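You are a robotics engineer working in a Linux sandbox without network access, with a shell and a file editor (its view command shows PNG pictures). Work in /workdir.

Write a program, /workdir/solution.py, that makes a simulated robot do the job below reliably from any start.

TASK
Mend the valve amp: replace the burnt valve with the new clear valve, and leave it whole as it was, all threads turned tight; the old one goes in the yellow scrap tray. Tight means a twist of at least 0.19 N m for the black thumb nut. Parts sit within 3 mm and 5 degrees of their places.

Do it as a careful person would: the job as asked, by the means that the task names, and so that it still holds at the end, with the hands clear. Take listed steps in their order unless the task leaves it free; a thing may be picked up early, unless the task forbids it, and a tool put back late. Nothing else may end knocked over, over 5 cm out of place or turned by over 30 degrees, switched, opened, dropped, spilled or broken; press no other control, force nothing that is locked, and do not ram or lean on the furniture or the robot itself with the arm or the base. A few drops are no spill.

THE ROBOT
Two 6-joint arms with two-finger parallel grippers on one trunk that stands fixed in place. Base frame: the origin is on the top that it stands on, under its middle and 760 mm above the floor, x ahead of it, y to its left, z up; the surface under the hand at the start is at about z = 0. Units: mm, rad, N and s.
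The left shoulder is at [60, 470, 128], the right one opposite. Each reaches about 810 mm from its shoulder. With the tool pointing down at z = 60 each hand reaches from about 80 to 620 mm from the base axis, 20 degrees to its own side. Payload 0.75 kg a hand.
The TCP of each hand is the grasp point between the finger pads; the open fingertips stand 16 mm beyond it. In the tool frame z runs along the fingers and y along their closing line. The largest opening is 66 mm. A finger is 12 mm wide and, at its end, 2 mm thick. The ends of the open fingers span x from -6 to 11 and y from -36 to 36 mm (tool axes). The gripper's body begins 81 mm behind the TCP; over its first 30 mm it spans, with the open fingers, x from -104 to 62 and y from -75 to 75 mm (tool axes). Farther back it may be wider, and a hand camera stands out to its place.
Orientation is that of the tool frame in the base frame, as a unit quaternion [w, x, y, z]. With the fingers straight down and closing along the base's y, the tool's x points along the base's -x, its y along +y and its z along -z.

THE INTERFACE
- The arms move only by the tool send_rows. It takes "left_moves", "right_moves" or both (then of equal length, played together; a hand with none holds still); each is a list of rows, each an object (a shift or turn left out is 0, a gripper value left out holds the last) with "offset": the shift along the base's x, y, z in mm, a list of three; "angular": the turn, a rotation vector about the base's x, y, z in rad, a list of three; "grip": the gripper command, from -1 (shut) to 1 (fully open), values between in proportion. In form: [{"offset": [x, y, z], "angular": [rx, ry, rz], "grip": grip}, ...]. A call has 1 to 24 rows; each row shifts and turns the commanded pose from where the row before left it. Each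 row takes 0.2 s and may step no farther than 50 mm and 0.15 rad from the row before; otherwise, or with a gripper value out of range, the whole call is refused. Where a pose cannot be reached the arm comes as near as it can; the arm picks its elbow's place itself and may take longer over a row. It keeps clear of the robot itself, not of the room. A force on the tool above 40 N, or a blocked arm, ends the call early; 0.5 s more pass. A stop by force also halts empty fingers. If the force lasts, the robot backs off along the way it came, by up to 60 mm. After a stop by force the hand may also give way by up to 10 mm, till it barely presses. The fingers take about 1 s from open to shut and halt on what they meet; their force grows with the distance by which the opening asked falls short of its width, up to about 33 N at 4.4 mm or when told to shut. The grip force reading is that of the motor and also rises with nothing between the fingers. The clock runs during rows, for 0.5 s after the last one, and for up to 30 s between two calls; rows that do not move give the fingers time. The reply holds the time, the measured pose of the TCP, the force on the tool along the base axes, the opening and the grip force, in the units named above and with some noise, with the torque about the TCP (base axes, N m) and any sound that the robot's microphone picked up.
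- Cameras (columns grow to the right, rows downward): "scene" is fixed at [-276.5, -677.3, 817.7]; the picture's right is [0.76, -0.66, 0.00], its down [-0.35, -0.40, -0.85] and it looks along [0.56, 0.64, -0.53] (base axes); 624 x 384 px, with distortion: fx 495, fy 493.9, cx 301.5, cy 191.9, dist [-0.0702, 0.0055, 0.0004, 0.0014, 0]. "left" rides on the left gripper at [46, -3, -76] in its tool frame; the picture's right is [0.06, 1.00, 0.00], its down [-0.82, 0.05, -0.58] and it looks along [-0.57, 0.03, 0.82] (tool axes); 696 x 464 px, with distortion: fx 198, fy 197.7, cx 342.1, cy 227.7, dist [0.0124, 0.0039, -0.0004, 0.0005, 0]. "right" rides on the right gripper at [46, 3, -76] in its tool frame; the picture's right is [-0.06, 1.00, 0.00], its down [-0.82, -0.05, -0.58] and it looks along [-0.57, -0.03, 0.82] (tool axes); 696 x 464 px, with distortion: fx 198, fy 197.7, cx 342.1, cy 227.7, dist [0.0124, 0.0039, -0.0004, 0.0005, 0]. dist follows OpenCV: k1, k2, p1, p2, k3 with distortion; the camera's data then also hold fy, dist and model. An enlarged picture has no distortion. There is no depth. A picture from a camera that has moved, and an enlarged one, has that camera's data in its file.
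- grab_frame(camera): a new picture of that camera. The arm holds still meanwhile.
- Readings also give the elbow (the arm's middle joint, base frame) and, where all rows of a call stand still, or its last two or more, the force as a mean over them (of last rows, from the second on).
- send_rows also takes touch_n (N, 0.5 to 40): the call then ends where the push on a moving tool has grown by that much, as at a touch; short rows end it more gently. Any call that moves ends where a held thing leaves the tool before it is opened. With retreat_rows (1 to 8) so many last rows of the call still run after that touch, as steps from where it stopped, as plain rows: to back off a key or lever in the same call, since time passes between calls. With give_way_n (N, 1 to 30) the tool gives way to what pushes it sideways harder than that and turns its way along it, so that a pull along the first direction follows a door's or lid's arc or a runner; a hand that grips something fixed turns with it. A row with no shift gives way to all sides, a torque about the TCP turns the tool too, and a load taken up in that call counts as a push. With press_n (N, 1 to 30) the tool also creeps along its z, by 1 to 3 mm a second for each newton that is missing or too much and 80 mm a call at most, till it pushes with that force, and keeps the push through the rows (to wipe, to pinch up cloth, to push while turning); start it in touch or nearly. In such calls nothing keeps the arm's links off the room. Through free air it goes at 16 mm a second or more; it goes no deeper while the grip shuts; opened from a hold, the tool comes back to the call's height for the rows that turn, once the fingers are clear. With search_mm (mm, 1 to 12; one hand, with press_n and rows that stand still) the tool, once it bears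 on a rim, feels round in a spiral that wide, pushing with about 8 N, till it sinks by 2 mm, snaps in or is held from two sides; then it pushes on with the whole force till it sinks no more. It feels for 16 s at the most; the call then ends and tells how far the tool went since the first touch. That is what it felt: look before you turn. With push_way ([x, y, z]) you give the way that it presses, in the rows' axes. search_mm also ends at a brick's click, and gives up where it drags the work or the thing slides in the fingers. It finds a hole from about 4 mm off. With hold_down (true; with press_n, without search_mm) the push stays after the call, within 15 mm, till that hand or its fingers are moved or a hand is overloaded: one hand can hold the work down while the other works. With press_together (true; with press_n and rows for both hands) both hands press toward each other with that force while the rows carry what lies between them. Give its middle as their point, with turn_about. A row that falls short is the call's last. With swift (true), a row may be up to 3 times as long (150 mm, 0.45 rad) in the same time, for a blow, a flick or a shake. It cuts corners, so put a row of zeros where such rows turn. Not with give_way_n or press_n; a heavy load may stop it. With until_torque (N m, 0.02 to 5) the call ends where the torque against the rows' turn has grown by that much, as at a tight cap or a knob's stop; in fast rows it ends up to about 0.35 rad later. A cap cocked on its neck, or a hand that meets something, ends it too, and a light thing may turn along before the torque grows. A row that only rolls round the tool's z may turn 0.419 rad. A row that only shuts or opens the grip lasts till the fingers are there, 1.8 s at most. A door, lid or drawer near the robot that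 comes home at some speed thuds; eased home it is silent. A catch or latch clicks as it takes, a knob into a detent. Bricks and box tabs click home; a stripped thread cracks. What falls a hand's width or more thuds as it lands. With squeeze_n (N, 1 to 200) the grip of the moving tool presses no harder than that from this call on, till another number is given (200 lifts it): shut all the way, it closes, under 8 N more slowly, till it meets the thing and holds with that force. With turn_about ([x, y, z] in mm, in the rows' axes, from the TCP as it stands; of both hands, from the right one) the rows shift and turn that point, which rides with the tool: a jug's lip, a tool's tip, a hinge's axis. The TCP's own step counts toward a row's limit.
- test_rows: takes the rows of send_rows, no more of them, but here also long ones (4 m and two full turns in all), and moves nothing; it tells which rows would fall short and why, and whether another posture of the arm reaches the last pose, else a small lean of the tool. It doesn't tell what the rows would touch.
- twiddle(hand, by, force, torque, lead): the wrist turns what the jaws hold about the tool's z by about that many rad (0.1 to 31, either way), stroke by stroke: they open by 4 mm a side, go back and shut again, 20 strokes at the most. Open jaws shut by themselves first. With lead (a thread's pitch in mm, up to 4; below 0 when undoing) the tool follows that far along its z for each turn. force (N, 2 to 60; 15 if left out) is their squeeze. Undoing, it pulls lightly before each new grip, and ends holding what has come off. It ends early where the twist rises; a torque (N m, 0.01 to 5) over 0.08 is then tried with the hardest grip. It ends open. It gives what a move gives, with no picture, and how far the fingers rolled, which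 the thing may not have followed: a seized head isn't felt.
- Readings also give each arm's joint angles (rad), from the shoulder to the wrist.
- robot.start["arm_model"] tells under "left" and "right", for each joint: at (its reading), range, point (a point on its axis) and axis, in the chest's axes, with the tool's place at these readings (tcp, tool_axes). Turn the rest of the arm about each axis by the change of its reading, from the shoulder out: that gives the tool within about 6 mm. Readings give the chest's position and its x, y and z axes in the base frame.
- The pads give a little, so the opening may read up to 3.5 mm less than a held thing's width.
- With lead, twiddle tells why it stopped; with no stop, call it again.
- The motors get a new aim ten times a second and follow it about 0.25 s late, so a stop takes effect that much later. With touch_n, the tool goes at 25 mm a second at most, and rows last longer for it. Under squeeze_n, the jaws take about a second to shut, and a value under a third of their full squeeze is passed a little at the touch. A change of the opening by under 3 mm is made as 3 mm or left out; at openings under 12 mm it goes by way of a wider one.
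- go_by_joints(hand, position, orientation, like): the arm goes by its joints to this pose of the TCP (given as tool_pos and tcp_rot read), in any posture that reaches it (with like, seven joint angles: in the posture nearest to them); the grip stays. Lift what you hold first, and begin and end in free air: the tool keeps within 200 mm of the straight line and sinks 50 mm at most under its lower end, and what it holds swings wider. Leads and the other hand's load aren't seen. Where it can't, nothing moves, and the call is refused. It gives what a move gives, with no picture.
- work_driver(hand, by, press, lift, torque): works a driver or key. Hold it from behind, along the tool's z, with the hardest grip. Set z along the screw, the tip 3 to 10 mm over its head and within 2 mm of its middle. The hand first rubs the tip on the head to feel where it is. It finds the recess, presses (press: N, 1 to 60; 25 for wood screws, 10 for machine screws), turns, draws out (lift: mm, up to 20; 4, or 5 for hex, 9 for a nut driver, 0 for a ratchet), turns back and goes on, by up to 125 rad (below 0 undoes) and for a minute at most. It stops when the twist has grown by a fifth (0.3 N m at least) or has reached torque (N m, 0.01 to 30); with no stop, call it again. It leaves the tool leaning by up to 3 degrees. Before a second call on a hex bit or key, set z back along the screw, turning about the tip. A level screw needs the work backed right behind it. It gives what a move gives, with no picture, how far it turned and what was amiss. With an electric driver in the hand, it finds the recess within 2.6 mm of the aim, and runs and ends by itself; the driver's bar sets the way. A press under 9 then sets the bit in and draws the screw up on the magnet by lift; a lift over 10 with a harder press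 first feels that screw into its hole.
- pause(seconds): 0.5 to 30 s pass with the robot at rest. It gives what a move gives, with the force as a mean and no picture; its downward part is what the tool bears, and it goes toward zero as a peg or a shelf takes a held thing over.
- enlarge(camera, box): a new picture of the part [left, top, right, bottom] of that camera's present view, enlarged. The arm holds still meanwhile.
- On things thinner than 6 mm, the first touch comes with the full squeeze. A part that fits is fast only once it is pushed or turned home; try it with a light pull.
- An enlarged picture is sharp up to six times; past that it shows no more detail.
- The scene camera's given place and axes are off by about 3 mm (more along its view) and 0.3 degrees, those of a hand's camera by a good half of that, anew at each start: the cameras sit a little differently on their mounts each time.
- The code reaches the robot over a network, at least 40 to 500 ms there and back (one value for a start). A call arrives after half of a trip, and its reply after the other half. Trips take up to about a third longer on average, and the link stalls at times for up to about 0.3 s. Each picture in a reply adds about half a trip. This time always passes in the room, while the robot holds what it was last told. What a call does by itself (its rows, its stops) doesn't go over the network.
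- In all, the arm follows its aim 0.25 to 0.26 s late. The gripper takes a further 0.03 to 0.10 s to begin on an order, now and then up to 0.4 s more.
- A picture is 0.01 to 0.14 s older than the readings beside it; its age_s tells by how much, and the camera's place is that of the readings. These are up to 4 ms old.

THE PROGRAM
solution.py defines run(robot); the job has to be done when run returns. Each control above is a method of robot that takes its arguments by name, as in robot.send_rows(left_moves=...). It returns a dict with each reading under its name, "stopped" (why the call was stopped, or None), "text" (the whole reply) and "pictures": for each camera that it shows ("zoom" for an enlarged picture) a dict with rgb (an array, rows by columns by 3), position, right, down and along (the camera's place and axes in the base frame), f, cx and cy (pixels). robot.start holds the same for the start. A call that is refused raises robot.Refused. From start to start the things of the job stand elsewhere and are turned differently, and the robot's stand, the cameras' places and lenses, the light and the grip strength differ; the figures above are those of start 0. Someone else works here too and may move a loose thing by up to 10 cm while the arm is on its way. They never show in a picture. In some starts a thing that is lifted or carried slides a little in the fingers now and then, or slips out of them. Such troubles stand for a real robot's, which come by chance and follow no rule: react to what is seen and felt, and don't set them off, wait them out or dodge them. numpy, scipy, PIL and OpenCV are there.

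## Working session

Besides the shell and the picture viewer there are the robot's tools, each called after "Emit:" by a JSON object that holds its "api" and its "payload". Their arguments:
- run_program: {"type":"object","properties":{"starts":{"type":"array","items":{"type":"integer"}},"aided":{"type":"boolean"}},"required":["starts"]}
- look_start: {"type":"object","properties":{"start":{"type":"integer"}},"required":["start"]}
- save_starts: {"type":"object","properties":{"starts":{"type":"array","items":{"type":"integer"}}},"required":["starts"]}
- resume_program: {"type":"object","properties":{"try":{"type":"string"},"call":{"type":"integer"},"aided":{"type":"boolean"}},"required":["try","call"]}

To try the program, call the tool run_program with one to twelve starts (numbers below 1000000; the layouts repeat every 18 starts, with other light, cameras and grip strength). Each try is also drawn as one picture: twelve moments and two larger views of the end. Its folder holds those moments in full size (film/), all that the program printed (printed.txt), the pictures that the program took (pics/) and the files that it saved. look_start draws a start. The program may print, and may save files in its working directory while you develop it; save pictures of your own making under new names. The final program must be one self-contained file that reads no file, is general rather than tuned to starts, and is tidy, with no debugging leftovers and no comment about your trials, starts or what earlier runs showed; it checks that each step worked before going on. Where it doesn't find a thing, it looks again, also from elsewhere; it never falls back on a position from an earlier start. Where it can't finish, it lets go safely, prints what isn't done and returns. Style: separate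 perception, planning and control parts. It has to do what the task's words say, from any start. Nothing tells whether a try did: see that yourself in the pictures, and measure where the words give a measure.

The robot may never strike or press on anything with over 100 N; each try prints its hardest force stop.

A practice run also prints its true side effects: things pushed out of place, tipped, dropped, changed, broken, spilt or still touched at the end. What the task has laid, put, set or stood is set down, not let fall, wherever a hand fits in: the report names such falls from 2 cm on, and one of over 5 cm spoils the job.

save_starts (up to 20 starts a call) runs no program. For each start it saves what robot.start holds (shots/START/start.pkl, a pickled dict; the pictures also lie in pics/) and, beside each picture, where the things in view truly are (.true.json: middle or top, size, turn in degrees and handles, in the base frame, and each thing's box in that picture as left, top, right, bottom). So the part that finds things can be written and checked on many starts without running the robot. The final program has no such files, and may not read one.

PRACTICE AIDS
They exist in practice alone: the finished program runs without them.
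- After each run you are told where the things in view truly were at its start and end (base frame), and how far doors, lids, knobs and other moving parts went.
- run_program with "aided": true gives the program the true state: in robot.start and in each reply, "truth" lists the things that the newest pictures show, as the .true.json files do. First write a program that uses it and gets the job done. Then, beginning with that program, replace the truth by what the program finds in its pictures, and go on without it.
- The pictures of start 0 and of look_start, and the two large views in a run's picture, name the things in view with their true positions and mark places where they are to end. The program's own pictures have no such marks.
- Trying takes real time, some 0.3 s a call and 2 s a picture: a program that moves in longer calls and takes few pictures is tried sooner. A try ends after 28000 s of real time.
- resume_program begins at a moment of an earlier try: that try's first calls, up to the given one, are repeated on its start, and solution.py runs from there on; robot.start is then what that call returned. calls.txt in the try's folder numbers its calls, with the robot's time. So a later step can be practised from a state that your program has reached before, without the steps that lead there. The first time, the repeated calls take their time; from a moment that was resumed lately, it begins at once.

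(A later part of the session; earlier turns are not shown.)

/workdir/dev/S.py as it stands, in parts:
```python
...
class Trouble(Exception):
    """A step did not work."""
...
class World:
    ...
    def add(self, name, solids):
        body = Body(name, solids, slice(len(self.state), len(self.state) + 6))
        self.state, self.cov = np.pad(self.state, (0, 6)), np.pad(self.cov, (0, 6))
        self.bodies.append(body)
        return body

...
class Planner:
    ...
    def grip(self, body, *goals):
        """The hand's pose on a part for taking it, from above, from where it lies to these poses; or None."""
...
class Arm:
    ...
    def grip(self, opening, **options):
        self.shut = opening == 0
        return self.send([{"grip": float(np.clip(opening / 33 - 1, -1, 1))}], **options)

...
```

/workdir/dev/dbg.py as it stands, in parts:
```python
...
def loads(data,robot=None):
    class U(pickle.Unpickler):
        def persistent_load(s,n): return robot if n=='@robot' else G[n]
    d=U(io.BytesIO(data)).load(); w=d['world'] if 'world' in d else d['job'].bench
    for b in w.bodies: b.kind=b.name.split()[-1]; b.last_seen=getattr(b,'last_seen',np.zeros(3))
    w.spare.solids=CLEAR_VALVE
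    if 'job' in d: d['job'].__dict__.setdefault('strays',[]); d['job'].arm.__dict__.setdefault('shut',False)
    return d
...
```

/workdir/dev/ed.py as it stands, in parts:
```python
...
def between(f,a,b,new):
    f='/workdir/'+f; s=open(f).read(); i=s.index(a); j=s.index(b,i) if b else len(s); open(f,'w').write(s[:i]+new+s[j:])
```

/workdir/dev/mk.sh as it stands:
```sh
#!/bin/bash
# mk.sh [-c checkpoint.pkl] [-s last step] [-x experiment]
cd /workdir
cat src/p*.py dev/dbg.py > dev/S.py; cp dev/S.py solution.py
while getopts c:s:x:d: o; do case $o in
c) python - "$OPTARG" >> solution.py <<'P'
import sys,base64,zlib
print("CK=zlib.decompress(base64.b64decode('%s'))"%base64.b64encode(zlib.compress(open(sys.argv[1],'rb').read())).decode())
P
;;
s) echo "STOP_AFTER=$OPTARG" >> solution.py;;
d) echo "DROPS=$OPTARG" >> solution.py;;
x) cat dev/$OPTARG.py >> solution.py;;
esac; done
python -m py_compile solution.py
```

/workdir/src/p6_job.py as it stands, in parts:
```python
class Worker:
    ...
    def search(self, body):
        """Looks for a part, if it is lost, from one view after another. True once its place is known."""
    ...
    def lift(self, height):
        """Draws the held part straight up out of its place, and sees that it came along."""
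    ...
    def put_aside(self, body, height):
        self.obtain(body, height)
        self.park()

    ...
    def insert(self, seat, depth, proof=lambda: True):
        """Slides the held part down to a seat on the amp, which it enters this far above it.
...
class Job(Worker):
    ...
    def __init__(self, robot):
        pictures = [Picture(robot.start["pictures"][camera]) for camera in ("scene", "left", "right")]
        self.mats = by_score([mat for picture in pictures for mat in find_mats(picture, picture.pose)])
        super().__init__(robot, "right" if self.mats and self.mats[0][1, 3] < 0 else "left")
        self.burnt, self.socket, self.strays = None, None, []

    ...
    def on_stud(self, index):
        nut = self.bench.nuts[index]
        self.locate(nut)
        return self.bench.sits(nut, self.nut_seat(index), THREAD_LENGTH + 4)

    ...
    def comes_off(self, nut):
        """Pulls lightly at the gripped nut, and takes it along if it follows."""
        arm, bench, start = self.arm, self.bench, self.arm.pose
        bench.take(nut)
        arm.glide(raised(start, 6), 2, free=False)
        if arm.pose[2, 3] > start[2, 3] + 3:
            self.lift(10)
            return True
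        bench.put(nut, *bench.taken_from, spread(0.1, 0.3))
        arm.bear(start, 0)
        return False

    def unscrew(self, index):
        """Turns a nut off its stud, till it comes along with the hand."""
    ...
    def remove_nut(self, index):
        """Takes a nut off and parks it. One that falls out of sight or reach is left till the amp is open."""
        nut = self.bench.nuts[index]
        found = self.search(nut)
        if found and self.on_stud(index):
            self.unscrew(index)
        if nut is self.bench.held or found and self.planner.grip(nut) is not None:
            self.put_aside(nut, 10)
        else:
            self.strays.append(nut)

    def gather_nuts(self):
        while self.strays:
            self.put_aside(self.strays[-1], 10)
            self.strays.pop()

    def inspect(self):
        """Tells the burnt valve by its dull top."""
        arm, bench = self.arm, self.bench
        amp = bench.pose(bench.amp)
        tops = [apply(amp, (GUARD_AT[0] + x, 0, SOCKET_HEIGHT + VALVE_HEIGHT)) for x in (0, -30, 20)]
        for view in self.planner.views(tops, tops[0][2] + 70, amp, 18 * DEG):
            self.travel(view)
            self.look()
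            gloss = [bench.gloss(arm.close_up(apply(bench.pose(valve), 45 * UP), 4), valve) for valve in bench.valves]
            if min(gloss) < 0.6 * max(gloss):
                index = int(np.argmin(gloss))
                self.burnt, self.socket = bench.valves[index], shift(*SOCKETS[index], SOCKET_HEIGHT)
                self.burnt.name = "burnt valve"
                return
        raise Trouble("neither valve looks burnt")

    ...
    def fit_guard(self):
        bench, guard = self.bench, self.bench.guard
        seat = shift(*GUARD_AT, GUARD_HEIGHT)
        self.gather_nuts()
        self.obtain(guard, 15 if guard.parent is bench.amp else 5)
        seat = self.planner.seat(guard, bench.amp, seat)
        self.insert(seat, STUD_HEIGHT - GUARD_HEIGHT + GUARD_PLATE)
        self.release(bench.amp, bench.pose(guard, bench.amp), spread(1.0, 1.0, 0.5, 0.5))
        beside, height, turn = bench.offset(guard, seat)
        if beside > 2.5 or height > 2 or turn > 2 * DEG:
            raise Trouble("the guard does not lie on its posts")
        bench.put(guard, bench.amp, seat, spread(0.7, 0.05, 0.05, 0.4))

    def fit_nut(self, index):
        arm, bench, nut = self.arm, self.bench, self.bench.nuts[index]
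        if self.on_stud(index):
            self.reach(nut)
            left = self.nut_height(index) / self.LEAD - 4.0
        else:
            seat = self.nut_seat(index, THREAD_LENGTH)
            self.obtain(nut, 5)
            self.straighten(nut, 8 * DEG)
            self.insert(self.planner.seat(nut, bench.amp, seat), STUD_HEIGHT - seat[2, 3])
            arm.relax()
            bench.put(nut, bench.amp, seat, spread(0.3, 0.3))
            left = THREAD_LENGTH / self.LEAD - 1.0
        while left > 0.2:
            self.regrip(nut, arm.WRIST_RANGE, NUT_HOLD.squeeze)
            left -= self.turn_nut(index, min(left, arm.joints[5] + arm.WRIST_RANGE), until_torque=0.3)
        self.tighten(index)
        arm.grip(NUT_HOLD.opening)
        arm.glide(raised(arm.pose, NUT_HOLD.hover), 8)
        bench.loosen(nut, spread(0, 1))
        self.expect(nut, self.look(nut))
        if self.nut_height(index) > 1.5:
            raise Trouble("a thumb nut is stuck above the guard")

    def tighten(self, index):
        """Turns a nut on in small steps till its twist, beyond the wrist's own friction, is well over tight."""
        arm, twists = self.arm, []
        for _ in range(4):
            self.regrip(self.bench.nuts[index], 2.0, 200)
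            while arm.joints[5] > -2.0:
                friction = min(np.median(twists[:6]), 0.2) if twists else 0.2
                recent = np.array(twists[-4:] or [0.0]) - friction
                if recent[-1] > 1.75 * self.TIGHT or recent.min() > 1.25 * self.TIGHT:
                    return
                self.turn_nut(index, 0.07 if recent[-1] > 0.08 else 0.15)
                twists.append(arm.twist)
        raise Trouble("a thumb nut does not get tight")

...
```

Emit:
{"api": "run_program", "payload": {"starts": [205,206,207,208,209,210]}}

```text
start 205: the program ran to its end; ended at 735 s after 506 calls; force stops 0; side effects: none; picture: runs/056_start205/film.png
truly, at the start (base frame, mm): red valve amp middle [258.0, 150.0, 88.0], turned -90.0 degrees; steel valve guard middle [240.0, 150.0, 146.0], turned -90.0 degrees; clear valve middle [240.0, 186.0, 103.0], turned -90.0 degrees; clear valve middle [220.0, -35.0, 54.0], turned -90.0 degrees; black thumb nut middle [240.0, 242.0, 158.0], turned -90.0 degrees; black thumb nut middle [240.0, 58.0, 158.0], turned -90.0 degrees; burnt valve middle [240.0, 114.0, 103.0], turned -90.0 degrees; amp scrap top [309.0, -82.0, 15.0], turned -90.0 degrees; valve amp leaflet middle [464.0, 356.0, 133.0], turned -90.0 degrees; music box lid middle [268.0, -630.0, 80.0], turned to -0.0 degrees (shut 0.0, open 100.0); coffee mill crank middle [490.0, -383.0, 101.0], turned to 0.0 degrees (shut 0.0, open 360.0); coffee bean jar middle [470.0, -470.0, 50.0], turned -90.0 degrees; music box crank middle [280.0, -657.0, 40.0], turned to 0.0 degrees (shut 0.0, open 360.0); music box middle [270.0, -630.0, 38.0], turned -90.0 degrees; coffee pot middle [270.0, -263.0, 45.0], turned 90.0 degrees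; tea glass middle [450.0, -620.0, 43.0], turned 90.0 degrees
truly, at the end (base frame, mm): red valve amp middle [258.0, 150.0, 88.0], turned -90.0 degrees; steel valve guard middle [240.0, 150.0, 145.0], turned -90.0 degrees; clear valve middle [240.0, 186.0, 103.0], turned -90.0 degrees; clear valve middle [240.0, 114.0, 103.0], turned -93.0 degrees; black thumb nut middle [240.0, 242.0, 158.0], turned -147.0 degrees; black thumb nut middle [240.0, 58.0, 158.0], turned -139.0 degrees; burnt valve middle [312.0, -78.0, 31.0], turned 143.0 degrees; amp scrap top [309.0, -82.0, 15.0], turned -90.0 degrees; music box lid middle [268.0, -630.0, 80.0], turned to -0.0 degrees (shut 0.0, open 100.0); coffee mill crank middle [490.0, -383.0, 101.0], turned to 0.0 degrees (shut 0.0, open 360.0); coffee bean jar middle [470.0, -470.0, 50.0], turned -90.0 degrees; repair work board middle [265.0, 150.0, 13.0], turned -90.0 degrees; music box crank middle [280.0, -657.0, 40.0], turned to 0.0 degrees (shut 0.0, open 360.0); music box middle [270.0, -630.0, 38.0], turned -90.0 degrees; coffee pot middle [270.0, -263.0, 45.0], turned 90.0 degrees; soda stand head middle [530.0, 70.0, 385.0], slid to 0.0 (shut 0.0, open 150.0)
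truly, parts that move: music box lid turns from 0 (shut) to 100 (open) degrees: -0 at the start, -0 to -0 on the way, -0 at the end; coffee mill crank turns from 0 (shut) to 360 (open) degrees: 0 at the start, 0 to 0 on the way, 0 at the end; music box crank turns from 0 (shut) to 360 (open) degrees: 0 at the start, 0 to 0 on the way, 0 at the end; soda stand head slides from 0 (shut) to 150 (open) mm: 0 at the start, 0 to 0 on the way, 0 at the end; soda siphon stand gas button slides from 0 (shut) to 6 (open) mm: -0 at the start, -0 to -0 on the way, -0 at the end
The amp is mended.

start 206: the program ran to its end; ended at 743 s after 457 calls; force stops 0; side effects: none; picture: runs/056_start206/film.png
truly, at the start (base frame, mm): red valve amp middle [258.0, 150.0, 88.0], turned -90.0 degrees; steel valve guard middle [240.0, 150.0, 146.0], turned -90.0 degrees; clear valve middle [240.0, 186.0, 103.0], turned -90.0 degrees; clear valve middle [220.0, -35.0, 54.0], turned -90.0 degrees; black thumb nut middle [240.0, 242.0, 158.0], turned -90.0 degrees; black thumb nut middle [240.0, 58.0, 158.0], turned -90.0 degrees; burnt valve middle [240.0, 114.0, 103.0], turned -90.0 degrees; amp scrap top [309.0, -82.0, 15.0], turned -90.0 degrees; valve amp leaflet middle [464.0, 356.0, 133.0], turned -90.0 degrees; music box lid middle [268.0, -630.0, 80.0], turned to -0.0 degrees (shut 0.0, open 100.0); coffee mill crank middle [490.0, -383.0, 101.0], turned to 0.0 degrees (shut 0.0, open 360.0); coffee bean jar middle [470.0, -470.0, 50.0], turned -90.0 degrees; music box crank middle [280.0, -657.0, 40.0], turned to 0.0 degrees (shut 0.0, open 360.0); music box middle [270.0, -630.0, 38.0], turned -90.0 degrees; coffee pot middle [270.0, -263.0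, 45.0], turned 90.0 degrees; tea glass middle [450.0, -620.0, 43.0], turned 90.0 degrees
truly, at the end (base frame, mm): red valve amp middle [258.0, 150.0, 88.0], turned -90.0 degrees; steel valve guard middle [240.0, 150.0, 145.0], turned -90.0 degrees; clear valve middle [240.0, 186.0, 103.0], turned -90.0 degrees; clear valve middle [240.0, 114.0, 103.0], turned -89.0 degrees; black thumb nut middle [240.0, 242.0, 158.0], turned -157.0 degrees; black thumb nut middle [240.0, 58.0, 158.0], turned -135.0 degrees; burnt valve middle [315.0, -75.0, 31.0], turned 173.0 degrees; amp scrap top [309.0, -82.0, 15.0], turned -90.0 degrees; music box lid middle [268.0, -630.0, 80.0], turned to -0.0 degrees (shut 0.0, open 100.0); coffee mill crank middle [490.0, -383.0, 101.0], turned to 0.0 degrees (shut 0.0, open 360.0); coffee bean jar middle [470.0, -470.0, 50.0], turned -90.0 degrees; repair work board middle [265.0, 150.0, 13.0], turned -90.0 degrees; music box crank middle [280.0, -657.0, 40.0], turned to 0.0 degrees (shut 0.0, open 360.0); music box middle [270.0, -630.0, 38.0], turned -90.0 degrees; soda stand head middle [530.0, 70.0, 385.0], slid to 0.0 (shut 0.0, open 150.0); coffee pot middle [270.0, -263.0, 45.0], turned 90.0 degrees
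truly, parts that move: music box lid turns from 0 (shut) to 100 (open) degrees: -0 at the start, -0 to -0 on the way, -0 at the end; coffee mill crank turns from 0 (shut) to 360 (open) degrees: 0 at the start, 0 to 0 on the way, 0 at the end; music box crank turns from 0 (shut) to 360 (open) degrees: 0 at the start, 0 to 0 on the way, 0 at the end; soda stand head slides from 0 (shut) to 150 (open) mm: 0 at the start, 0 to 0 on the way, 0 at the end; soda siphon stand gas button slides from 0 (shut) to 6 (open) mm: -0 at the start, -0 to -0 on the way, -0 at the end
The amp is mended.

start 207: the program ran to its end; ended at 663 s after 474 calls; force stops 0; side effects: none; picture: runs/056_start207/film.png
truly, at the start (base frame, mm): red valve amp middle [258.0, 150.0, 88.0], turned -90.0 degrees; steel valve guard middle [240.0, 150.0, 146.0], turned -90.0 degrees; clear valve middle [240.0, 186.0, 103.0], turned -90.0 degrees; clear valve middle [220.0, -35.0, 54.0], turned -90.0 degrees; black thumb nut middle [240.0, 242.0, 158.0], turned -90.0 degrees; black thumb nut middle [240.0, 58.0, 158.0], turned -90.0 degrees; burnt valve middle [240.0, 114.0, 103.0], turned -90.0 degrees; amp scrap top [309.0, -82.0, 15.0], turned -90.0 degrees; valve amp leaflet middle [464.0, 356.0, 133.0], turned -90.0 degrees; music box lid middle [268.0, -630.0, 80.0], turned to -0.0 degrees (shut 0.0, open 100.0); coffee mill crank middle [490.0, -383.0, 101.0], turned to 0.0 degrees (shut 0.0, open 360.0); coffee bean jar middle [470.0, -470.0, 50.0], turned -90.0 degrees; coffee pot middle [270.0, -263.0, 45.0], turned 90.0 degrees; music box crank middle [280.0, -657.0, 40.0], turned to 0.0 degrees (shut 0.0, open 360.0); music box middle [270.0, -630.0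, 38.0], turned -90.0 degrees; tea glass middle [450.0, -620.0, 43.0], turned 90.0 degrees
truly, at the end (base frame, mm): red valve amp middle [258.0, 150.0, 88.0], turned -90.0 degrees; steel valve guard middle [241.0, 150.0, 145.0], turned -90.0 degrees; clear valve middle [240.0, 186.0, 103.0], turned -90.0 degrees; clear valve middle [240.0, 114.0, 103.0], turned -89.0 degrees; black thumb nut middle [240.0, 242.0, 158.0], turned -145.0 degrees; black thumb nut middle [240.0, 58.0, 158.0], turned -149.0 degrees; burnt valve middle [313.0, -79.0, 31.0], turned 157.0 degrees; amp scrap top [309.0, -82.0, 15.0], turned -90.0 degrees; music box lid middle [268.0, -630.0, 80.0], turned to -0.0 degrees (shut 0.0, open 100.0); coffee mill crank middle [490.0, -383.0, 101.0], turned to 0.0 degrees (shut 0.0, open 360.0); coffee bean jar middle [470.0, -470.0, 50.0], turned -90.0 degrees; repair work board middle [265.0, 150.0, 13.0], turned -90.0 degrees; coffee pot middle [270.0, -263.0, 45.0], turned 90.0 degrees; soda stand head middle [530.0, 70.0, 385.0], slid to 0.0 (shut 0.0, open 150.0); music box crank middle [280.0, -657.0, 40.0], turned to 0.0 degrees (shut 0.0, open 360.0); music box middle [270.0, -630.0, 38.0], turned -90.0 degrees
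truly, parts that move: music box lid turns from 0 (shut) to 100 (open) degrees: -0 at the start, -0 to -0 on the way, -0 at the end; coffee mill crank turns from 0 (shut) to 360 (open) degrees: 0 at the start, 0 to 0 on the way, 0 at the end; music box crank turns from 0 (shut) to 360 (open) degrees: 0 at the start, 0 to 0 on the way, 0 at the end; soda stand head slides from 0 (shut) to 150 (open) mm: 0 at the start, 0 to 0 on the way, 0 at the end; soda siphon stand gas button slides from 0 (shut) to 6 (open) mm: -0 at the start, -0 to -0 on the way, -0 at the end
The amp is mended.

start 208: the program ran to its end; ended at 652 s after 470 calls; force stops 0; side effects: none; picture: runs/056_start208/film.png
truly, at the start (base frame, mm): red valve amp middle [258.0, 150.0, 88.0], turned -90.0 degrees; steel valve guard middle [240.0, 150.0, 146.0], turned -90.0 degrees; clear valve middle [240.0, 186.0, 103.0], turned -90.0 degrees; clear valve middle [220.0, -35.0, 54.0], turned -90.0 degrees; black thumb nut middle [240.0, 242.0, 158.0], turned -90.0 degrees; black thumb nut middle [240.0, 58.0, 158.0], turned -90.0 degrees; burnt valve middle [240.0, 114.0, 103.0], turned -90.0 degrees; amp scrap top [309.0, -82.0, 15.0], turned -90.0 degrees; music box lid middle [268.0, -630.0, 80.0], turned to -0.0 degrees (shut 0.0, open 100.0); valve amp leaflet middle [464.0, 356.0, 133.0], turned -90.0 degrees; coffee mill crank middle [490.0, -383.0, 101.0], turned to 0.0 degrees (shut 0.0, open 360.0); coffee bean jar middle [470.0, -470.0, 50.0], turned -90.0 degrees; soda stand head middle [530.0, 70.0, 385.0], slid to 0.0 (shut 0.0, open 150.0); soda siphon stand gas button middle [530.0, 70.0, 411.0], slid to -0.0 (shut 0.0, open 6.0); music box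 crank middle [280.0, -657.0, 40.0], turned to 0.0 degrees (shut 0.0, open 360.0); music box middle [270.0, -630.0, 38.0], turned -90.0 degrees
truly, at the end (base frame, mm): red valve amp middle [258.0, 150.0, 88.0], turned -90.0 degrees; steel valve guard middle [240.0, 149.0, 145.0], turned -90.0 degrees; clear valve middle [240.0, 186.0, 103.0], turned -90.0 degrees; clear valve middle [240.0, 114.0, 103.0], turned -91.0 degrees; black thumb nut middle [240.0, 242.0, 158.0], turned -155.0 degrees; black thumb nut middle [240.0, 58.0, 158.0], turned -145.0 degrees; burnt valve middle [308.0, -78.0, 31.0], turned -173.0 degrees; amp scrap top [309.0, -83.0, 15.0], turned -90.0 degrees; music box lid middle [268.0, -630.0, 80.0], turned to -0.0 degrees (shut 0.0, open 100.0); coffee mill crank middle [490.0, -383.0, 101.0], turned to 0.0 degrees (shut 0.0, open 360.0); coffee bean jar middle [470.0, -470.0, 50.0], turned -90.0 degrees; repair work board middle [265.0, 150.0, 13.0], turned -90.0 degrees; music box crank middle [280.0, -657.0, 40.0], turned to 0.0 degrees (shut 0.0, open 360.0); music box middle [270.0, -630.0, 38.0], turned -90.0 degrees; coffee pot middle [270.0, -263.0, 45.0], turned 90.0 degrees; soda stand head middle [530.0, 70.0, 385.0], slid to 0.0 (shut 0.0, open 150.0)
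truly, parts that move: music box lid turns from 0 (shut) to 100 (open) degrees: -0 at the start, -0 to -0 on the way, -0 at the end; coffee mill crank turns from 0 (shut) to 360 (open) degrees: 0 at the start, 0 to 0 on the way, 0 at the end; soda stand head slides from 0 (shut) to 150 (open) mm: 0 at the start, 0 to 0 on the way, 0 at the end; soda siphon stand gas button slides from 0 (shut) to 6 (open) mm: -0 at the start, -0 to -0 on the way, -0 at the end; music box crank turns from 0 (shut) to 360 (open) degrees: 0 at the start, 0 to 0 on the way, 0 at the end
The amp is mended.

start 209: the program ran to its end; ended at 625 s after 461 calls; force stops 0; side effects: none; picture: runs/056_start209/film.png
truly, at the start (base frame, mm): red valve amp middle [258.0, 150.0, 88.0], turned -90.0 degrees; steel valve guard middle [240.0, 150.0, 146.0], turned -90.0 degrees; clear valve middle [240.0, 186.0, 103.0], turned -90.0 degrees; clear valve middle [220.0, -35.0, 54.0], turned -90.0 degrees; black thumb nut middle [240.0, 242.0, 158.0], turned -90.0 degrees; black thumb nut middle [240.0, 58.0, 158.0], turned -90.0 degrees; burnt valve middle [240.0, 114.0, 103.0], turned -90.0 degrees; amp scrap top [309.0, -82.0, 15.0], turned -90.0 degrees; valve amp leaflet middle [464.0, 356.0, 133.0], turned -90.0 degrees; music box lid middle [268.0, -630.0, 80.0], turned to -0.0 degrees (shut 0.0, open 100.0); coffee mill crank middle [490.0, -383.0, 101.0], turned to 0.0 degrees (shut 0.0, open 360.0); coffee bean jar middle [470.0, -470.0, 50.0], turned -90.0 degrees; coffee pot middle [270.0, -263.0, 45.0], turned 90.0 degrees; music box crank middle [280.0, -657.0, 40.0], turned to 0.0 degrees (shut 0.0, open 360.0); music box middle [270.0, -630.0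, 38.0], turned -90.0 degrees; tea glass middle [450.0, -620.0, 43.0], turned 90.0 degrees
truly, at the end (base frame, mm): red valve amp middle [258.0, 150.0, 88.0], turned -90.0 degrees; steel valve guard middle [239.0, 150.0, 145.0], turned -90.0 degrees; clear valve middle [240.0, 186.0, 103.0], turned -90.0 degrees; clear valve middle [240.0, 114.0, 103.0], turned -90.0 degrees; black thumb nut middle [240.0, 242.0, 158.0], turned -153.0 degrees; black thumb nut middle [239.0, 58.0, 158.0], turned -134.0 degrees; burnt valve middle [317.0, -77.0, 31.0], turned 157.0 degrees; amp scrap top [309.0, -82.0, 15.0], turned -90.0 degrees; music box lid middle [268.0, -630.0, 80.0], turned to -0.0 degrees (shut 0.0, open 100.0); coffee mill crank middle [490.0, -383.0, 101.0], turned to 0.0 degrees (shut 0.0, open 360.0); coffee bean jar middle [470.0, -470.0, 50.0], turned -90.0 degrees; repair work board middle [265.0, 150.0, 13.0], turned -90.0 degrees; soda stand head middle [530.0, 70.0, 385.0], slid to 0.0 (shut 0.0, open 150.0); coffee pot middle [270.0, -263.0, 45.0], turned 90.0 degrees; music box crank middle [280.0, -657.0, 40.0], turned to 0.0 degrees (shut 0.0, open 360.0); music box middle [270.0, -630.0, 38.0], turned -90.0 degrees
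truly, parts that move: music box lid turns from 0 (shut) to 100 (open) degrees: -0 at the start, -0 to -0 on the way, -0 at the end; coffee mill crank turns from 0 (shut) to 360 (open) degrees: 0 at the start, 0 to 0 on the way, 0 at the end; music box crank turns from 0 (shut) to 360 (open) degrees: 0 at the start, 0 to 0 on the way, 0 at the end; soda stand head slides from 0 (shut) to 150 (open) mm: 0 at the start, 0 to 0 on the way, 0 at the end; soda siphon stand gas button slides from 0 (shut) to 6 (open) mm: -0 at the start, -0 to -0 on the way, -0 at the end
The amp is mended.

start 210: the program ran to its end; ended at 678 s after 506 calls; force stops 0; side effects: none; picture: runs/056_start210/film.png
truly, at the start (base frame, mm): red valve amp middle [258.0, 150.0, 88.0], turned -90.0 degrees; steel valve guard middle [240.0, 150.0, 146.0], turned -90.0 degrees; clear valve middle [240.0, 186.0, 103.0], turned -90.0 degrees; clear valve middle [220.0, -35.0, 54.0], turned -90.0 degrees; black thumb nut middle [240.0, 242.0, 158.0], turned -90.0 degrees; black thumb nut middle [240.0, 58.0, 158.0], turned -90.0 degrees; burnt valve middle [240.0, 114.0, 103.0], turned -90.0 degrees; amp scrap top [309.0, -82.0, 15.0], turned -90.0 degrees; music box lid middle [268.0, -630.0, 80.0], turned to -0.0 degrees (shut 0.0, open 100.0); valve amp leaflet middle [464.0, 356.0, 133.0], turned -90.0 degrees; coffee mill crank middle [490.0, -383.0, 101.0], turned to 0.0 degrees (shut 0.0, open 360.0); coffee bean jar middle [470.0, -470.0, 50.0], turned -90.0 degrees; music box crank middle [280.0, -657.0, 40.0], turned to 0.0 degrees (shut 0.0, open 360.0); music box middle [270.0, -630.0, 38.0], turned -90.0 degrees; coffee pot middle [270.0, -263.0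, 45.0], turned 90.0 degrees; soda stand head middle [530.0, 70.0, 385.0], slid to 0.0 (shut 0.0, open 150.0)
truly, at the end (base frame, mm): red valve amp middle [258.0, 151.0, 88.0], turned -90.0 degrees; steel valve guard middle [241.0, 151.0, 145.0], turned -90.0 degrees; clear valve middle [240.0, 187.0, 103.0], turned -90.0 degrees; clear valve middle [240.0, 115.0, 103.0], turned -91.0 degrees; black thumb nut middle [240.0, 243.0, 158.0], turned -152.0 degrees; black thumb nut middle [240.0, 59.0, 158.0], turned -143.0 degrees; burnt valve middle [311.0, -76.0, 30.0], turned 173.0 degrees; amp scrap top [309.0, -87.0, 15.0], turned -90.0 degrees; music box lid middle [268.0, -630.0, 80.0], turned to -0.0 degrees (shut 0.0, open 100.0); coffee mill crank middle [490.0, -383.0, 101.0], turned to 0.0 degrees (shut 0.0, open 360.0); coffee bean jar middle [470.0, -470.0, 50.0], turned -90.0 degrees; repair work board middle [265.0, 150.0, 13.0], turned -90.0 degrees; music box crank middle [280.0, -657.0, 40.0], turned to 0.0 degrees (shut 0.0, open 360.0); music box middle [270.0, -630.0, 38.0], turned -90.0 degrees; soda stand head middle [530.0, 70.0, 385.0], slid to 0.0 (shut 0.0, open 150.0); coffee pot middle [270.0, -263.0, 45.0], turned 90.0 degrees
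truly, parts that move: music box lid turns from 0 (shut) to 100 (open) degrees: -0 at the start, -0 to -0 on the way, -0 at the end; coffee mill crank turns from 0 (shut) to 360 (open) degrees: 0 at the start, 0 to 0 on the way, 0 at the end; music box crank turns from 0 (shut) to 360 (open) degrees: 0 at the start, 0 to 0 on the way, 0 at the end; soda stand head slides from 0 (shut) to 150 (open) mm: 0 at the start, 0 to 0 on the way, 0 at the end; soda siphon stand gas button slides from 0 (shut) to 6 (open) mm: -0 at the start, -0 to -0 on the way, -0 at the end
The amp is mended.
```

```bash
cd /workdir && ls runs/056_start205 | head; tail -32 runs/056_start205/calls.txt | cut -c1-220
```

```text
calls.txt
film
film.png
pics
printed.txt
solution.py
475 701.8 s send_rows
476 703.7 s send_rows
477 705.8 s send_rows
478 707.1 s send_rows
479 709.0 s send_rows
480 709.2 s grab_frame
481 710.5 s send_rows
482 711.6 s send_rows
483 712.7 s send_rows
484 713.8 s send_rows
485 715.1 s send_rows
486 716.1 s send_rows
487 717.1 s send_rows
488 718.0 s send_rows
489 718.9 s send_rows
490 719.9 s send_rows
491 720.8 s send_rows
492 721.7 s send_rows
493 722.6 s send_rows
494 723.5 s send_rows
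495 724.4 s send_rows
496 725.3 s send_rows
497 726.2 s send_rows
498 727.0 s send_rows
499 727.9 s send_rows
500 728.8 s send_rows
501 729.7 s send_rows
502 731.0 s send_rows
503 732.7 s send_rows
504 732.9 s grab_frame
505 733.3 s enlarge
506 735.1 s send_rows
```

View /workdir/runs/056_start210/film.png

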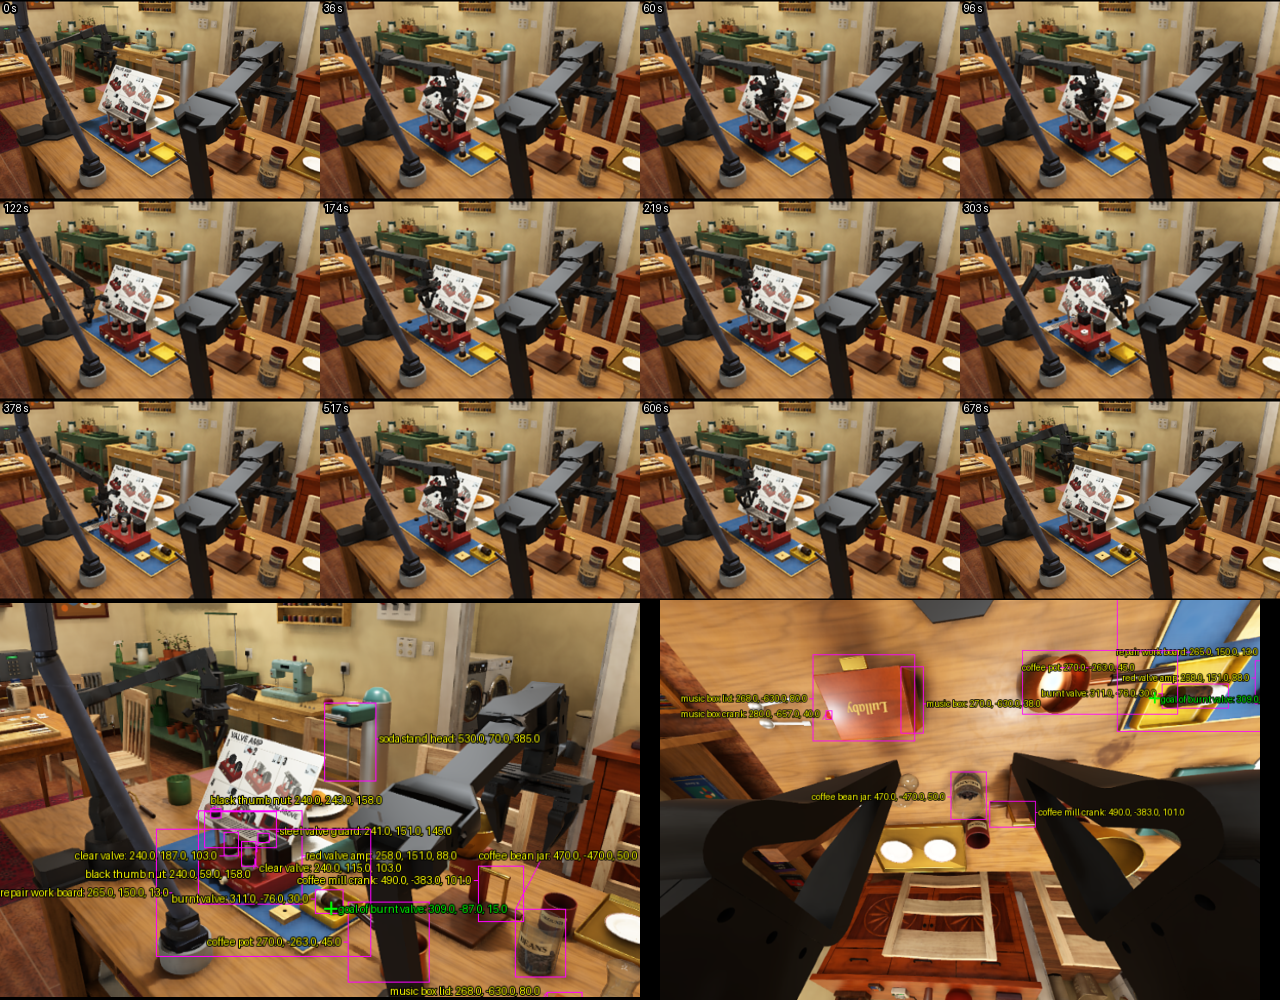

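```bash
cd /workdir && python - <<'E'
import sys; sys.path.insert(0,'dev'); from ed import *
J='src/p6_job.py'
sub(J,'self.burnt, self.socket, self.strays = None, None, []','self.burnt, self.socket, self.unparked = None, None, set()')
sub(J,'''            self.lift(10)
            return True''','''            self.unparked.add(nut)
            self.lift(10)
            return True''')
between(J,'        found = self.search(nut)','    def inspect','''        if nut in self.unparked and not self.search(nut):
            return
        if self.on_stud(index):
            self.unscrew(index)
        self.unparked.add(nut)
        if nut is self.bench.held or self.planner.grip(nut) is not None:
            self.park_nut(nut)

    def park_nut(self, nut):
        self.put_aside(nut, 10)
        self.unparked.remove(nut)

''')
sub(J,'''        self.gather_nuts()
''','''        for nut in list(self.unparked):
            self.park_nut(nut)
''')
sub(J,'''        self.tighten(index)
''','''        twist = self.tighten(index)
''')
sub(J,'''            raise Trouble("a thumb nut is stuck above the guard")
''','''            raise Trouble("a thumb nut is stuck above the guard")
        print(f"Thumb nut {index + 1} is tight at {twist:.2f} N m.")
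''')
sub(J,'''        """Turns a nut on in small steps till its twist, beyond the wrist's own friction, is well over tight."""''',
'''        """Turns a nut on in small steps till it is well over tight. Gives its twist, beyond the wrist's friction."""''')
sub(J,'''1.25 * self.TIGHT:
                    return
''','''1.25 * self.TIGHT:
                    return recent[-1]
''')
sub('dev/dbg.py',"setdefault('strays',[])","setdefault('unparked',set())")
E
bash dev/mk.sh -d "{int(s):('mid',float(np.random.default_rng().uniform(0.05,0.97))) for s in np.random.default_rng().choice([1,2,6,7,9,10],2,replace=False)}"
```

```text
(no output)
```

Emit:
{"api": "run_program", "payload": {"starts": [105,106,107,108], "aided": true}}

```text
start 105: the program ran to its end; ended at 450 s after 350 calls; force stops 0; side effects: amp valve burnt was dropped, not set down; picture: runs/057_start105/film.png
truly, at the start (base frame, mm): red valve amp middle [258.0, 150.0, 88.0], turned -90.0 degrees; steel valve guard middle [240.0, 150.0, 146.0], turned -90.0 degrees; clear valve middle [240.0, 186.0, 103.0], turned -90.0 degrees; clear valve middle [220.0, -35.0, 54.0], turned -90.0 degrees; black thumb nut middle [240.0, 242.0, 158.0], turned -90.0 degrees; black thumb nut middle [240.0, 58.0, 158.0], turned -90.0 degrees; burnt valve middle [240.0, 114.0, 103.0], turned -90.0 degrees; amp scrap top [309.0, -82.0, 15.0], turned -90.0 degrees; valve amp leaflet middle [464.0, 356.0, 133.0], turned -90.0 degrees; music box lid middle [268.0, -630.0, 80.0], turned to -0.0 degrees (shut 0.0, open 100.0); coffee mill crank middle [490.0, -383.0, 101.0], turned to 0.0 degrees (shut 0.0, open 360.0); coffee bean jar middle [470.0, -470.0, 50.0], turned -90.0 degrees;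 soda stand head middle [530.0, 70.0, 385.0], slid to 0.0 (shut 0.0, open 150.0); music box crank middle [280.0, -657.0, 40.0], turned to 0.0 degrees (shut 0.0, open 360.0); music box middle [270.0, -630.0, 38.0], turned -90.0 degrees; soda siphon stand gas button middle [530.0, 70.0, 411.0], slid to -0.0 (shut 0.0, open 6.0)
truly, at the end (base frame, mm): red valve amp middle [258.0, 150.0, 88.0], turned -90.0 degrees; steel valve guard middle [264.0, 340.0, 18.0], turned 0.0 degrees; clear valve middle [240.0, 186.0, 103.0], turned -90.0 degrees; clear valve middle [220.0, -35.0, 54.0], turned -90.0 degrees; black thumb nut middle [244.0, 421.0, 17.0], turned -111.0 degrees; black thumb nut middle [232.0, 291.0, 17.0], turned 81.0 degrees; burnt valve middle [276.0, -57.0, 39.0], turned -170.0 degrees; amp scrap top [309.0, -79.0, 15.0], turned -90.0 degrees; music box lid middle [268.0, -630.0, 80.0], turned to -0.0 degrees (shut 0.0, open 100.0); soda stand head middle [530.0, 70.0, 385.0], slid to 0.0 (shut 0.0, open 150.0); soda siphon stand gas button middle [530.0, 70.0, 411.0], slid to -0.0 (shut 0.0, open 6.0); coffee mill crank middle [490.0, -383.0, 101.0], turned to 0.0 degrees (shut 0.0, open 360.0); repair work board middle [265.0, 150.0, 13.0], turned -90.0 degrees; coffee bean jar middle [470.0, -470.0, 50.0], turned -90.0 degrees; music box crank middle [280.0, -657.0, 40.0], turned to 0.0 degrees (shut 0.0, open 360.0); music box middle [270.0, -630.0, 38.0], turned -90.0 degrees
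truly, parts that move: music box lid turns from 0 (shut) to 100 (open) degrees: -0 at the start, -0 to -0 on the way, -0 at the end; coffee mill crank turns from 0 (shut) to 360 (open) degrees: 0 at the start, 0 to 0 on the way, 0 at the end; soda stand head slides from 0 (shut) to 150 (open) mm: 0 at the start, 0 to 0 on the way, 0 at the end; music box crank turns from 0 (shut) to 360 (open) degrees: 0 at the start, 0 to 0 on the way, 0 at the end; soda siphon stand gas button slides from 0 (shut) to 6 (open) mm: -0 at the start, -0 to -0 on the way, -0 at the end
Trouble: the thumb nut has left the fingers.
Trouble: the burnt valve has left the fingers.
Trouble: the hand can't get at the burnt valve.
Trouble: the hand can't get at the burnt valve.
Trouble: the hand can't get at the burnt valve.
Trouble: the hand can't get at the burnt valve.
Not done: lay the burnt valve in the scrap tray; plug in the new valve; put the guard back; screw the first thumb nut tight; screw the second thumb nut tight; take the hand away.

start 106: the program ran to its end; ended at 931 s after 576 calls; force stops 0; side effects: none; picture: runs/057_start106/film.png
truly, at the start (base frame, mm): red valve amp middle [258.0, 150.0, 88.0], turned -90.0 degrees; steel valve guard middle [240.0, 150.0, 146.0], turned -90.0 degrees; clear valve middle [240.0, 186.0, 103.0], turned -90.0 degrees; clear valve middle [220.0, -35.0, 54.0], turned -90.0 degrees; black thumb nut middle [240.0, 242.0, 158.0], turned -90.0 degrees; black thumb nut middle [240.0, 58.0, 158.0], turned -90.0 degrees; burnt valve middle [240.0, 114.0, 103.0], turned -90.0 degrees; amp scrap top [309.0, -82.0, 15.0], turned -90.0 degrees; valve amp leaflet middle [464.0, 356.0, 133.0], turned -90.0 degrees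; music box lid middle [268.0, -630.0, 80.0], turned to -0.0 degrees (shut 0.0, open 100.0); coffee mill crank middle [490.0, -383.0, 101.0], turned to 0.0 degrees (shut 0.0, open 360.0); coffee bean jar middle [470.0, -470.0, 50.0], turned -90.0 degrees; music box crank middle [280.0, -657.0, 40.0], turned to 0.0 degrees (shut 0.0, open 360.0); music box middle [270.0, -630.0, 38.0], turned -90.0 degrees; coffee pot middle [270.0, -263.0, 45.0], turned 90.0 degrees; tea glass middle [450.0, -620.0, 43.0], turned 90.0 degrees
truly, at the end (base frame, mm): red valve amp middle [257.0, 151.0, 88.0], turned -90.0 degrees; steel valve guard middle [240.0, 150.0, 145.0], turned -90.0 degrees; clear valve middle [240.0, 187.0, 103.0], turned -90.0 degrees; clear valve middle [239.0, 115.0, 103.0], turned -91.0 degrees; black thumb nut middle [240.0, 243.0, 158.0], turned 104.0 degrees; black thumb nut middle [239.0, 59.0, 158.0], turned 137.0 degrees; burnt valve middle [312.0, -81.0, 31.0], turned 172.0 degrees; amp scrap top [309.0, -82.0, 15.0], turned -90.0 degrees; music box lid middle [268.0, -630.0, 80.0], turned to -0.0 degrees (shut 0.0, open 100.0); coffee mill crank middle [490.0, -383.0, 101.0], turned to 0.0 degrees (shut 0.0, open 360.0); coffee bean jar middle [470.0, -470.0, 50.0], turned -90.0 degrees; repair work board middle [265.0, 150.0, 13.0], turned -90.0 degrees; music box crank middle [280.0, -657.0, 40.0], turned to 0.0 degrees (shut 0.0, open 360.0); music box middle [270.0, -630.0, 38.0], turned -90.0 degrees; coffee pot middle [270.0, -263.0, 45.0], turned 90.0 degrees; soda stand head middle [530.0, 70.0, 385.0], slid to 0.0 (shut 0.0, open 150.0)
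truly, parts that move: music box lid turns from 0 (shut) to 100 (open) degrees: -0 at the start, -0 to -0 on the way, -0 at the end; coffee mill crank turns from 0 (shut) to 360 (open) degrees: 0 at the start, 0 to 0 on the way, 0 at the end; music box crank turns from 0 (shut) to 360 (open) degrees: 0 at the start, 0 to 0 on the way, 0 at the end; soda stand head slides from 0 (shut) to 150 (open) mm: 0 at the start, 0 to 0 on the way, 0 at the end
Trouble: the thumb nut has left the fingers.
Thumb nut 1 is tight at 0.36 N m.
Trouble: the thumb nut has left the fingers.
Thumb nut 2 is tight at 0.35 N m.
The amp is mended.

start 107: the program ran to its end; ended at 574 s after 323 calls; force stops 0; side effects: none; picture: runs/057_start107/film.png
truly, at the start (base frame, mm): red valve amp middle [258.0, 150.0, 88.0], turned -90.0 degrees; steel valve guard middle [240.0, 150.0, 146.0], turned -90.0 degrees; clear valve middle [240.0, 186.0, 103.0], turned -90.0 degrees; clear valve middle [220.0, -35.0, 54.0], turned -90.0 degrees; black thumb nut middle [240.0, 242.0, 158.0], turned -90.0 degrees; black thumb nut middle [240.0, 58.0, 158.0], turned -90.0 degrees; burnt valve middle [240.0, 114.0, 103.0], turned -90.0 degrees; amp scrap top [309.0, -82.0, 15.0], turned -90.0 degrees; music box lid middle [268.0, -630.0, 80.0], turned to -0.0 degrees (shut 0.0, open 100.0); valve amp leaflet middle [464.0, 356.0, 133.0], turned -90.0 degrees; coffee mill crank middle [490.0, -383.0, 101.0], turned to 0.0 degrees (shut 0.0, open 360.0); coffee bean jar middle [470.0, -470.0, 50.0], turned -90.0 degrees; music box crank middle [280.0, -657.0, 40.0], turned to 0.0 degrees (shut 0.0, open 360.0); music box middle [270.0, -630.0, 38.0], turned -90.0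 degrees; coffee pot middle [270.0, -263.0, 45.0], turned 90.0 degrees; tea glass middle [450.0, -620.0, 43.0], turned 90.0 degrees
truly, at the end (base frame, mm): red valve amp middle [258.0, 150.0, 88.0], turned -90.0 degrees; steel valve guard middle [265.0, 339.0, 18.0], turned 0.0 degrees; clear valve middle [240.0, 186.0, 103.0], turned -90.0 degrees; clear valve middle [220.0, -35.0, 54.0], turned -90.0 degrees; burnt valve middle [205.0, -106.0, 26.0], turned 6.0 degrees; amp scrap top [311.0, -81.0, 15.0], turned -91.0 degrees; yellow scrap tray middle [311.0, -81.0, 22.0], turned -91.0 degrees; coffee pot middle [270.0, -263.0, 45.0], turned 90.0 degrees; repair work board middle [265.0, 150.0, 13.0], turned -90.0 degrees; music box lid middle [268.0, -630.0, 80.0], turned to -0.0 degrees (shut 0.0, open 100.0); coffee mill crank middle [490.0, -383.0, 101.0], turned to 0.0 degrees (shut 0.0, open 360.0); soda bottle middle [520.0, -60.0, 98.0], turned 90.0 degrees; coffee bean jar middle [470.0, -470.0, 50.0], turned -90.0 degrees; music box crank middle [280.0, -657.0, 40.0], turned to 0.0 degrees (shut 0.0, open 360.0); music box middle [270.0, -630.0, 38.0], turned -90.0 degrees; tea glass middle [450.0, -620.0, 43.0], turned 90.0 degrees
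truly, parts that move: music box lid turns from 0 (shut) to 100 (open) degrees: -0 at the start, -0 to -0 on the way, -0 at the end; coffee mill crank turns from 0 (shut) to 360 (open) degrees: 0 at the start, 0 to 0 on the way, 0 at the end; music box crank turns from 0 (shut) to 360 (open) degrees: 0 at the start, 0 to 0 on the way, 0 at the end; soda stand head slides from 0 (shut) to 150 (open) mm: 0 at the start, 0 to 0 on the way, 0 at the end; soda siphon stand gas button slides from 0 (shut) to 6 (open) mm: -0 at the start, -0 to -0 on the way, -0 at the end
Trouble: the thumb nut has left the fingers.
Trouble: the burnt valve has left the fingers.
Trouble: the hand can't get the burnt valve to its place.
Trouble: the hand can't get the burnt valve to its place.
Trouble: the hand can't get the burnt valve to its place.
Trouble: the hand can't get the burnt valve to its place.
Not done: lay the burnt valve in the scrap tray; plug in the new valve; put the guard back; screw the first thumb nut tight; screw the second thumb nut tight; take the hand away.

start 108: the program ran to its end; ended at 612 s after 465 calls; force stops 3, the hardest at 108 N; side effects: none; picture: runs/057_start108/film.png
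truly, at the start (base frame, mm): red valve amp middle [258.0, 150.0, 88.0], turned -90.0 degrees; steel valve guard middle [240.0, 150.0, 146.0], turned -90.0 degrees; clear valve middle [240.0, 186.0, 103.0], turned -90.0 degrees; clear valve middle [220.0, -35.0, 54.0], turned -90.0 degrees; black thumb nut middle [240.0, 242.0, 158.0], turned -90.0 degrees; black thumb nut middle [240.0, 58.0, 158.0], turned -90.0 degrees; burnt valve middle [240.0, 114.0, 103.0], turned -90.0 degrees; amp scrap top [309.0, -82.0, 15.0], turned -90.0 degrees; music box lid middle [268.0, -630.0, 80.0], turned to -0.0 degrees (shut 0.0, open 100.0); coffee mill crank middle [490.0, -383.0, 101.0], turned to 0.0 degrees (shut 0.0, open 360.0); coffee bean jar middle [470.0, -470.0, 50.0], turned -90.0 degrees; music box crank middle [280.0, -657.0, 40.0], turned to 0.0 degrees (shut 0.0, open 360.0); music box middle [270.0, -630.0, 38.0], turned -90.0 degrees; coffee pot middle [270.0, -263.0, 45.0], turned 90.0 degrees; valve amp leaflet middle [464.0, 356.0, 133.0], turned -90.0 degrees; tea glass middle [450.0, -620.0, 43.0], turned 90.0 degrees
truly, at the end (base frame, mm): red valve amp middle [258.0, 150.0, 88.0], turned -90.0 degrees; steel valve guard middle [241.0, 149.0, 146.0], turned -90.0 degrees; clear valve middle [240.0, 186.0, 103.0], turned -90.0 degrees; clear valve middle [240.0, 114.0, 103.0], turned -87.0 degrees; black thumb nut middle [113.0, 353.0, 6.0], turned -144.0 degrees; black thumb nut middle [240.0, 58.0, 158.0], turned -130.0 degrees; burnt valve middle [317.0, -72.0, 31.0], turned 157.0 degrees; amp scrap top [309.0, -82.0, 15.0], turned -90.0 degrees; repair work board middle [266.0, 150.0, 13.0], turned -90.0 degrees; music box lid middle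 [268.0, -630.0, 80.0], turned to -0.0 degrees (shut 0.0, open 100.0); coffee mill crank middle [490.0, -383.0, 101.0], turned to 0.0 degrees (shut 0.0, open 360.0); coffee bean jar middle [470.0, -470.0, 50.0], turned -90.0 degrees; valve amp leaflet middle [464.0, 356.0, 133.0], turned -90.0 degrees; music box crank middle [280.0, -657.0, 40.0], turned to 0.0 degrees (shut 0.0, open 360.0); music box middle [270.0, -630.0, 38.0], turned -90.0 degrees; coffee pot middle [270.0, -263.0, 45.0], turned 90.0 degrees
truly, parts that move: music box lid turns from 0 (shut) to 100 (open) degrees: -0 at the start, -0 to -0 on the way, -0 at the end; coffee mill crank turns from 0 (shut) to 360 (open) degrees: 0 at the start, 0 to 0 on the way, 0 at the end; music box crank turns from 0 (shut) to 360 (open) degrees: 0 at the start, 0 to 0 on the way, 0 at the end; soda stand head slides from 0 (shut) to 150 (open) mm: 0 at the start, 0 to 0 on the way, 0 at the end; soda siphon stand gas button slides from 0 (shut) to 6 (open) mm: -0 at the start, -0 to -0 on the way, -0 at the end
Trouble: the thumb nut has left the fingers.
Thumb nut 1 is tight at 0.34 N m.
Trouble: the thumb nut has left the fingers.
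Trouble: the fingers did not shut on the thumb nut.
Trouble: the hand has met something on its way.
Trouble: the hand has met something on its way.
Trouble: the hand has met something on its way.
Not done: screw the second thumb nut tight; take the hand away.
```

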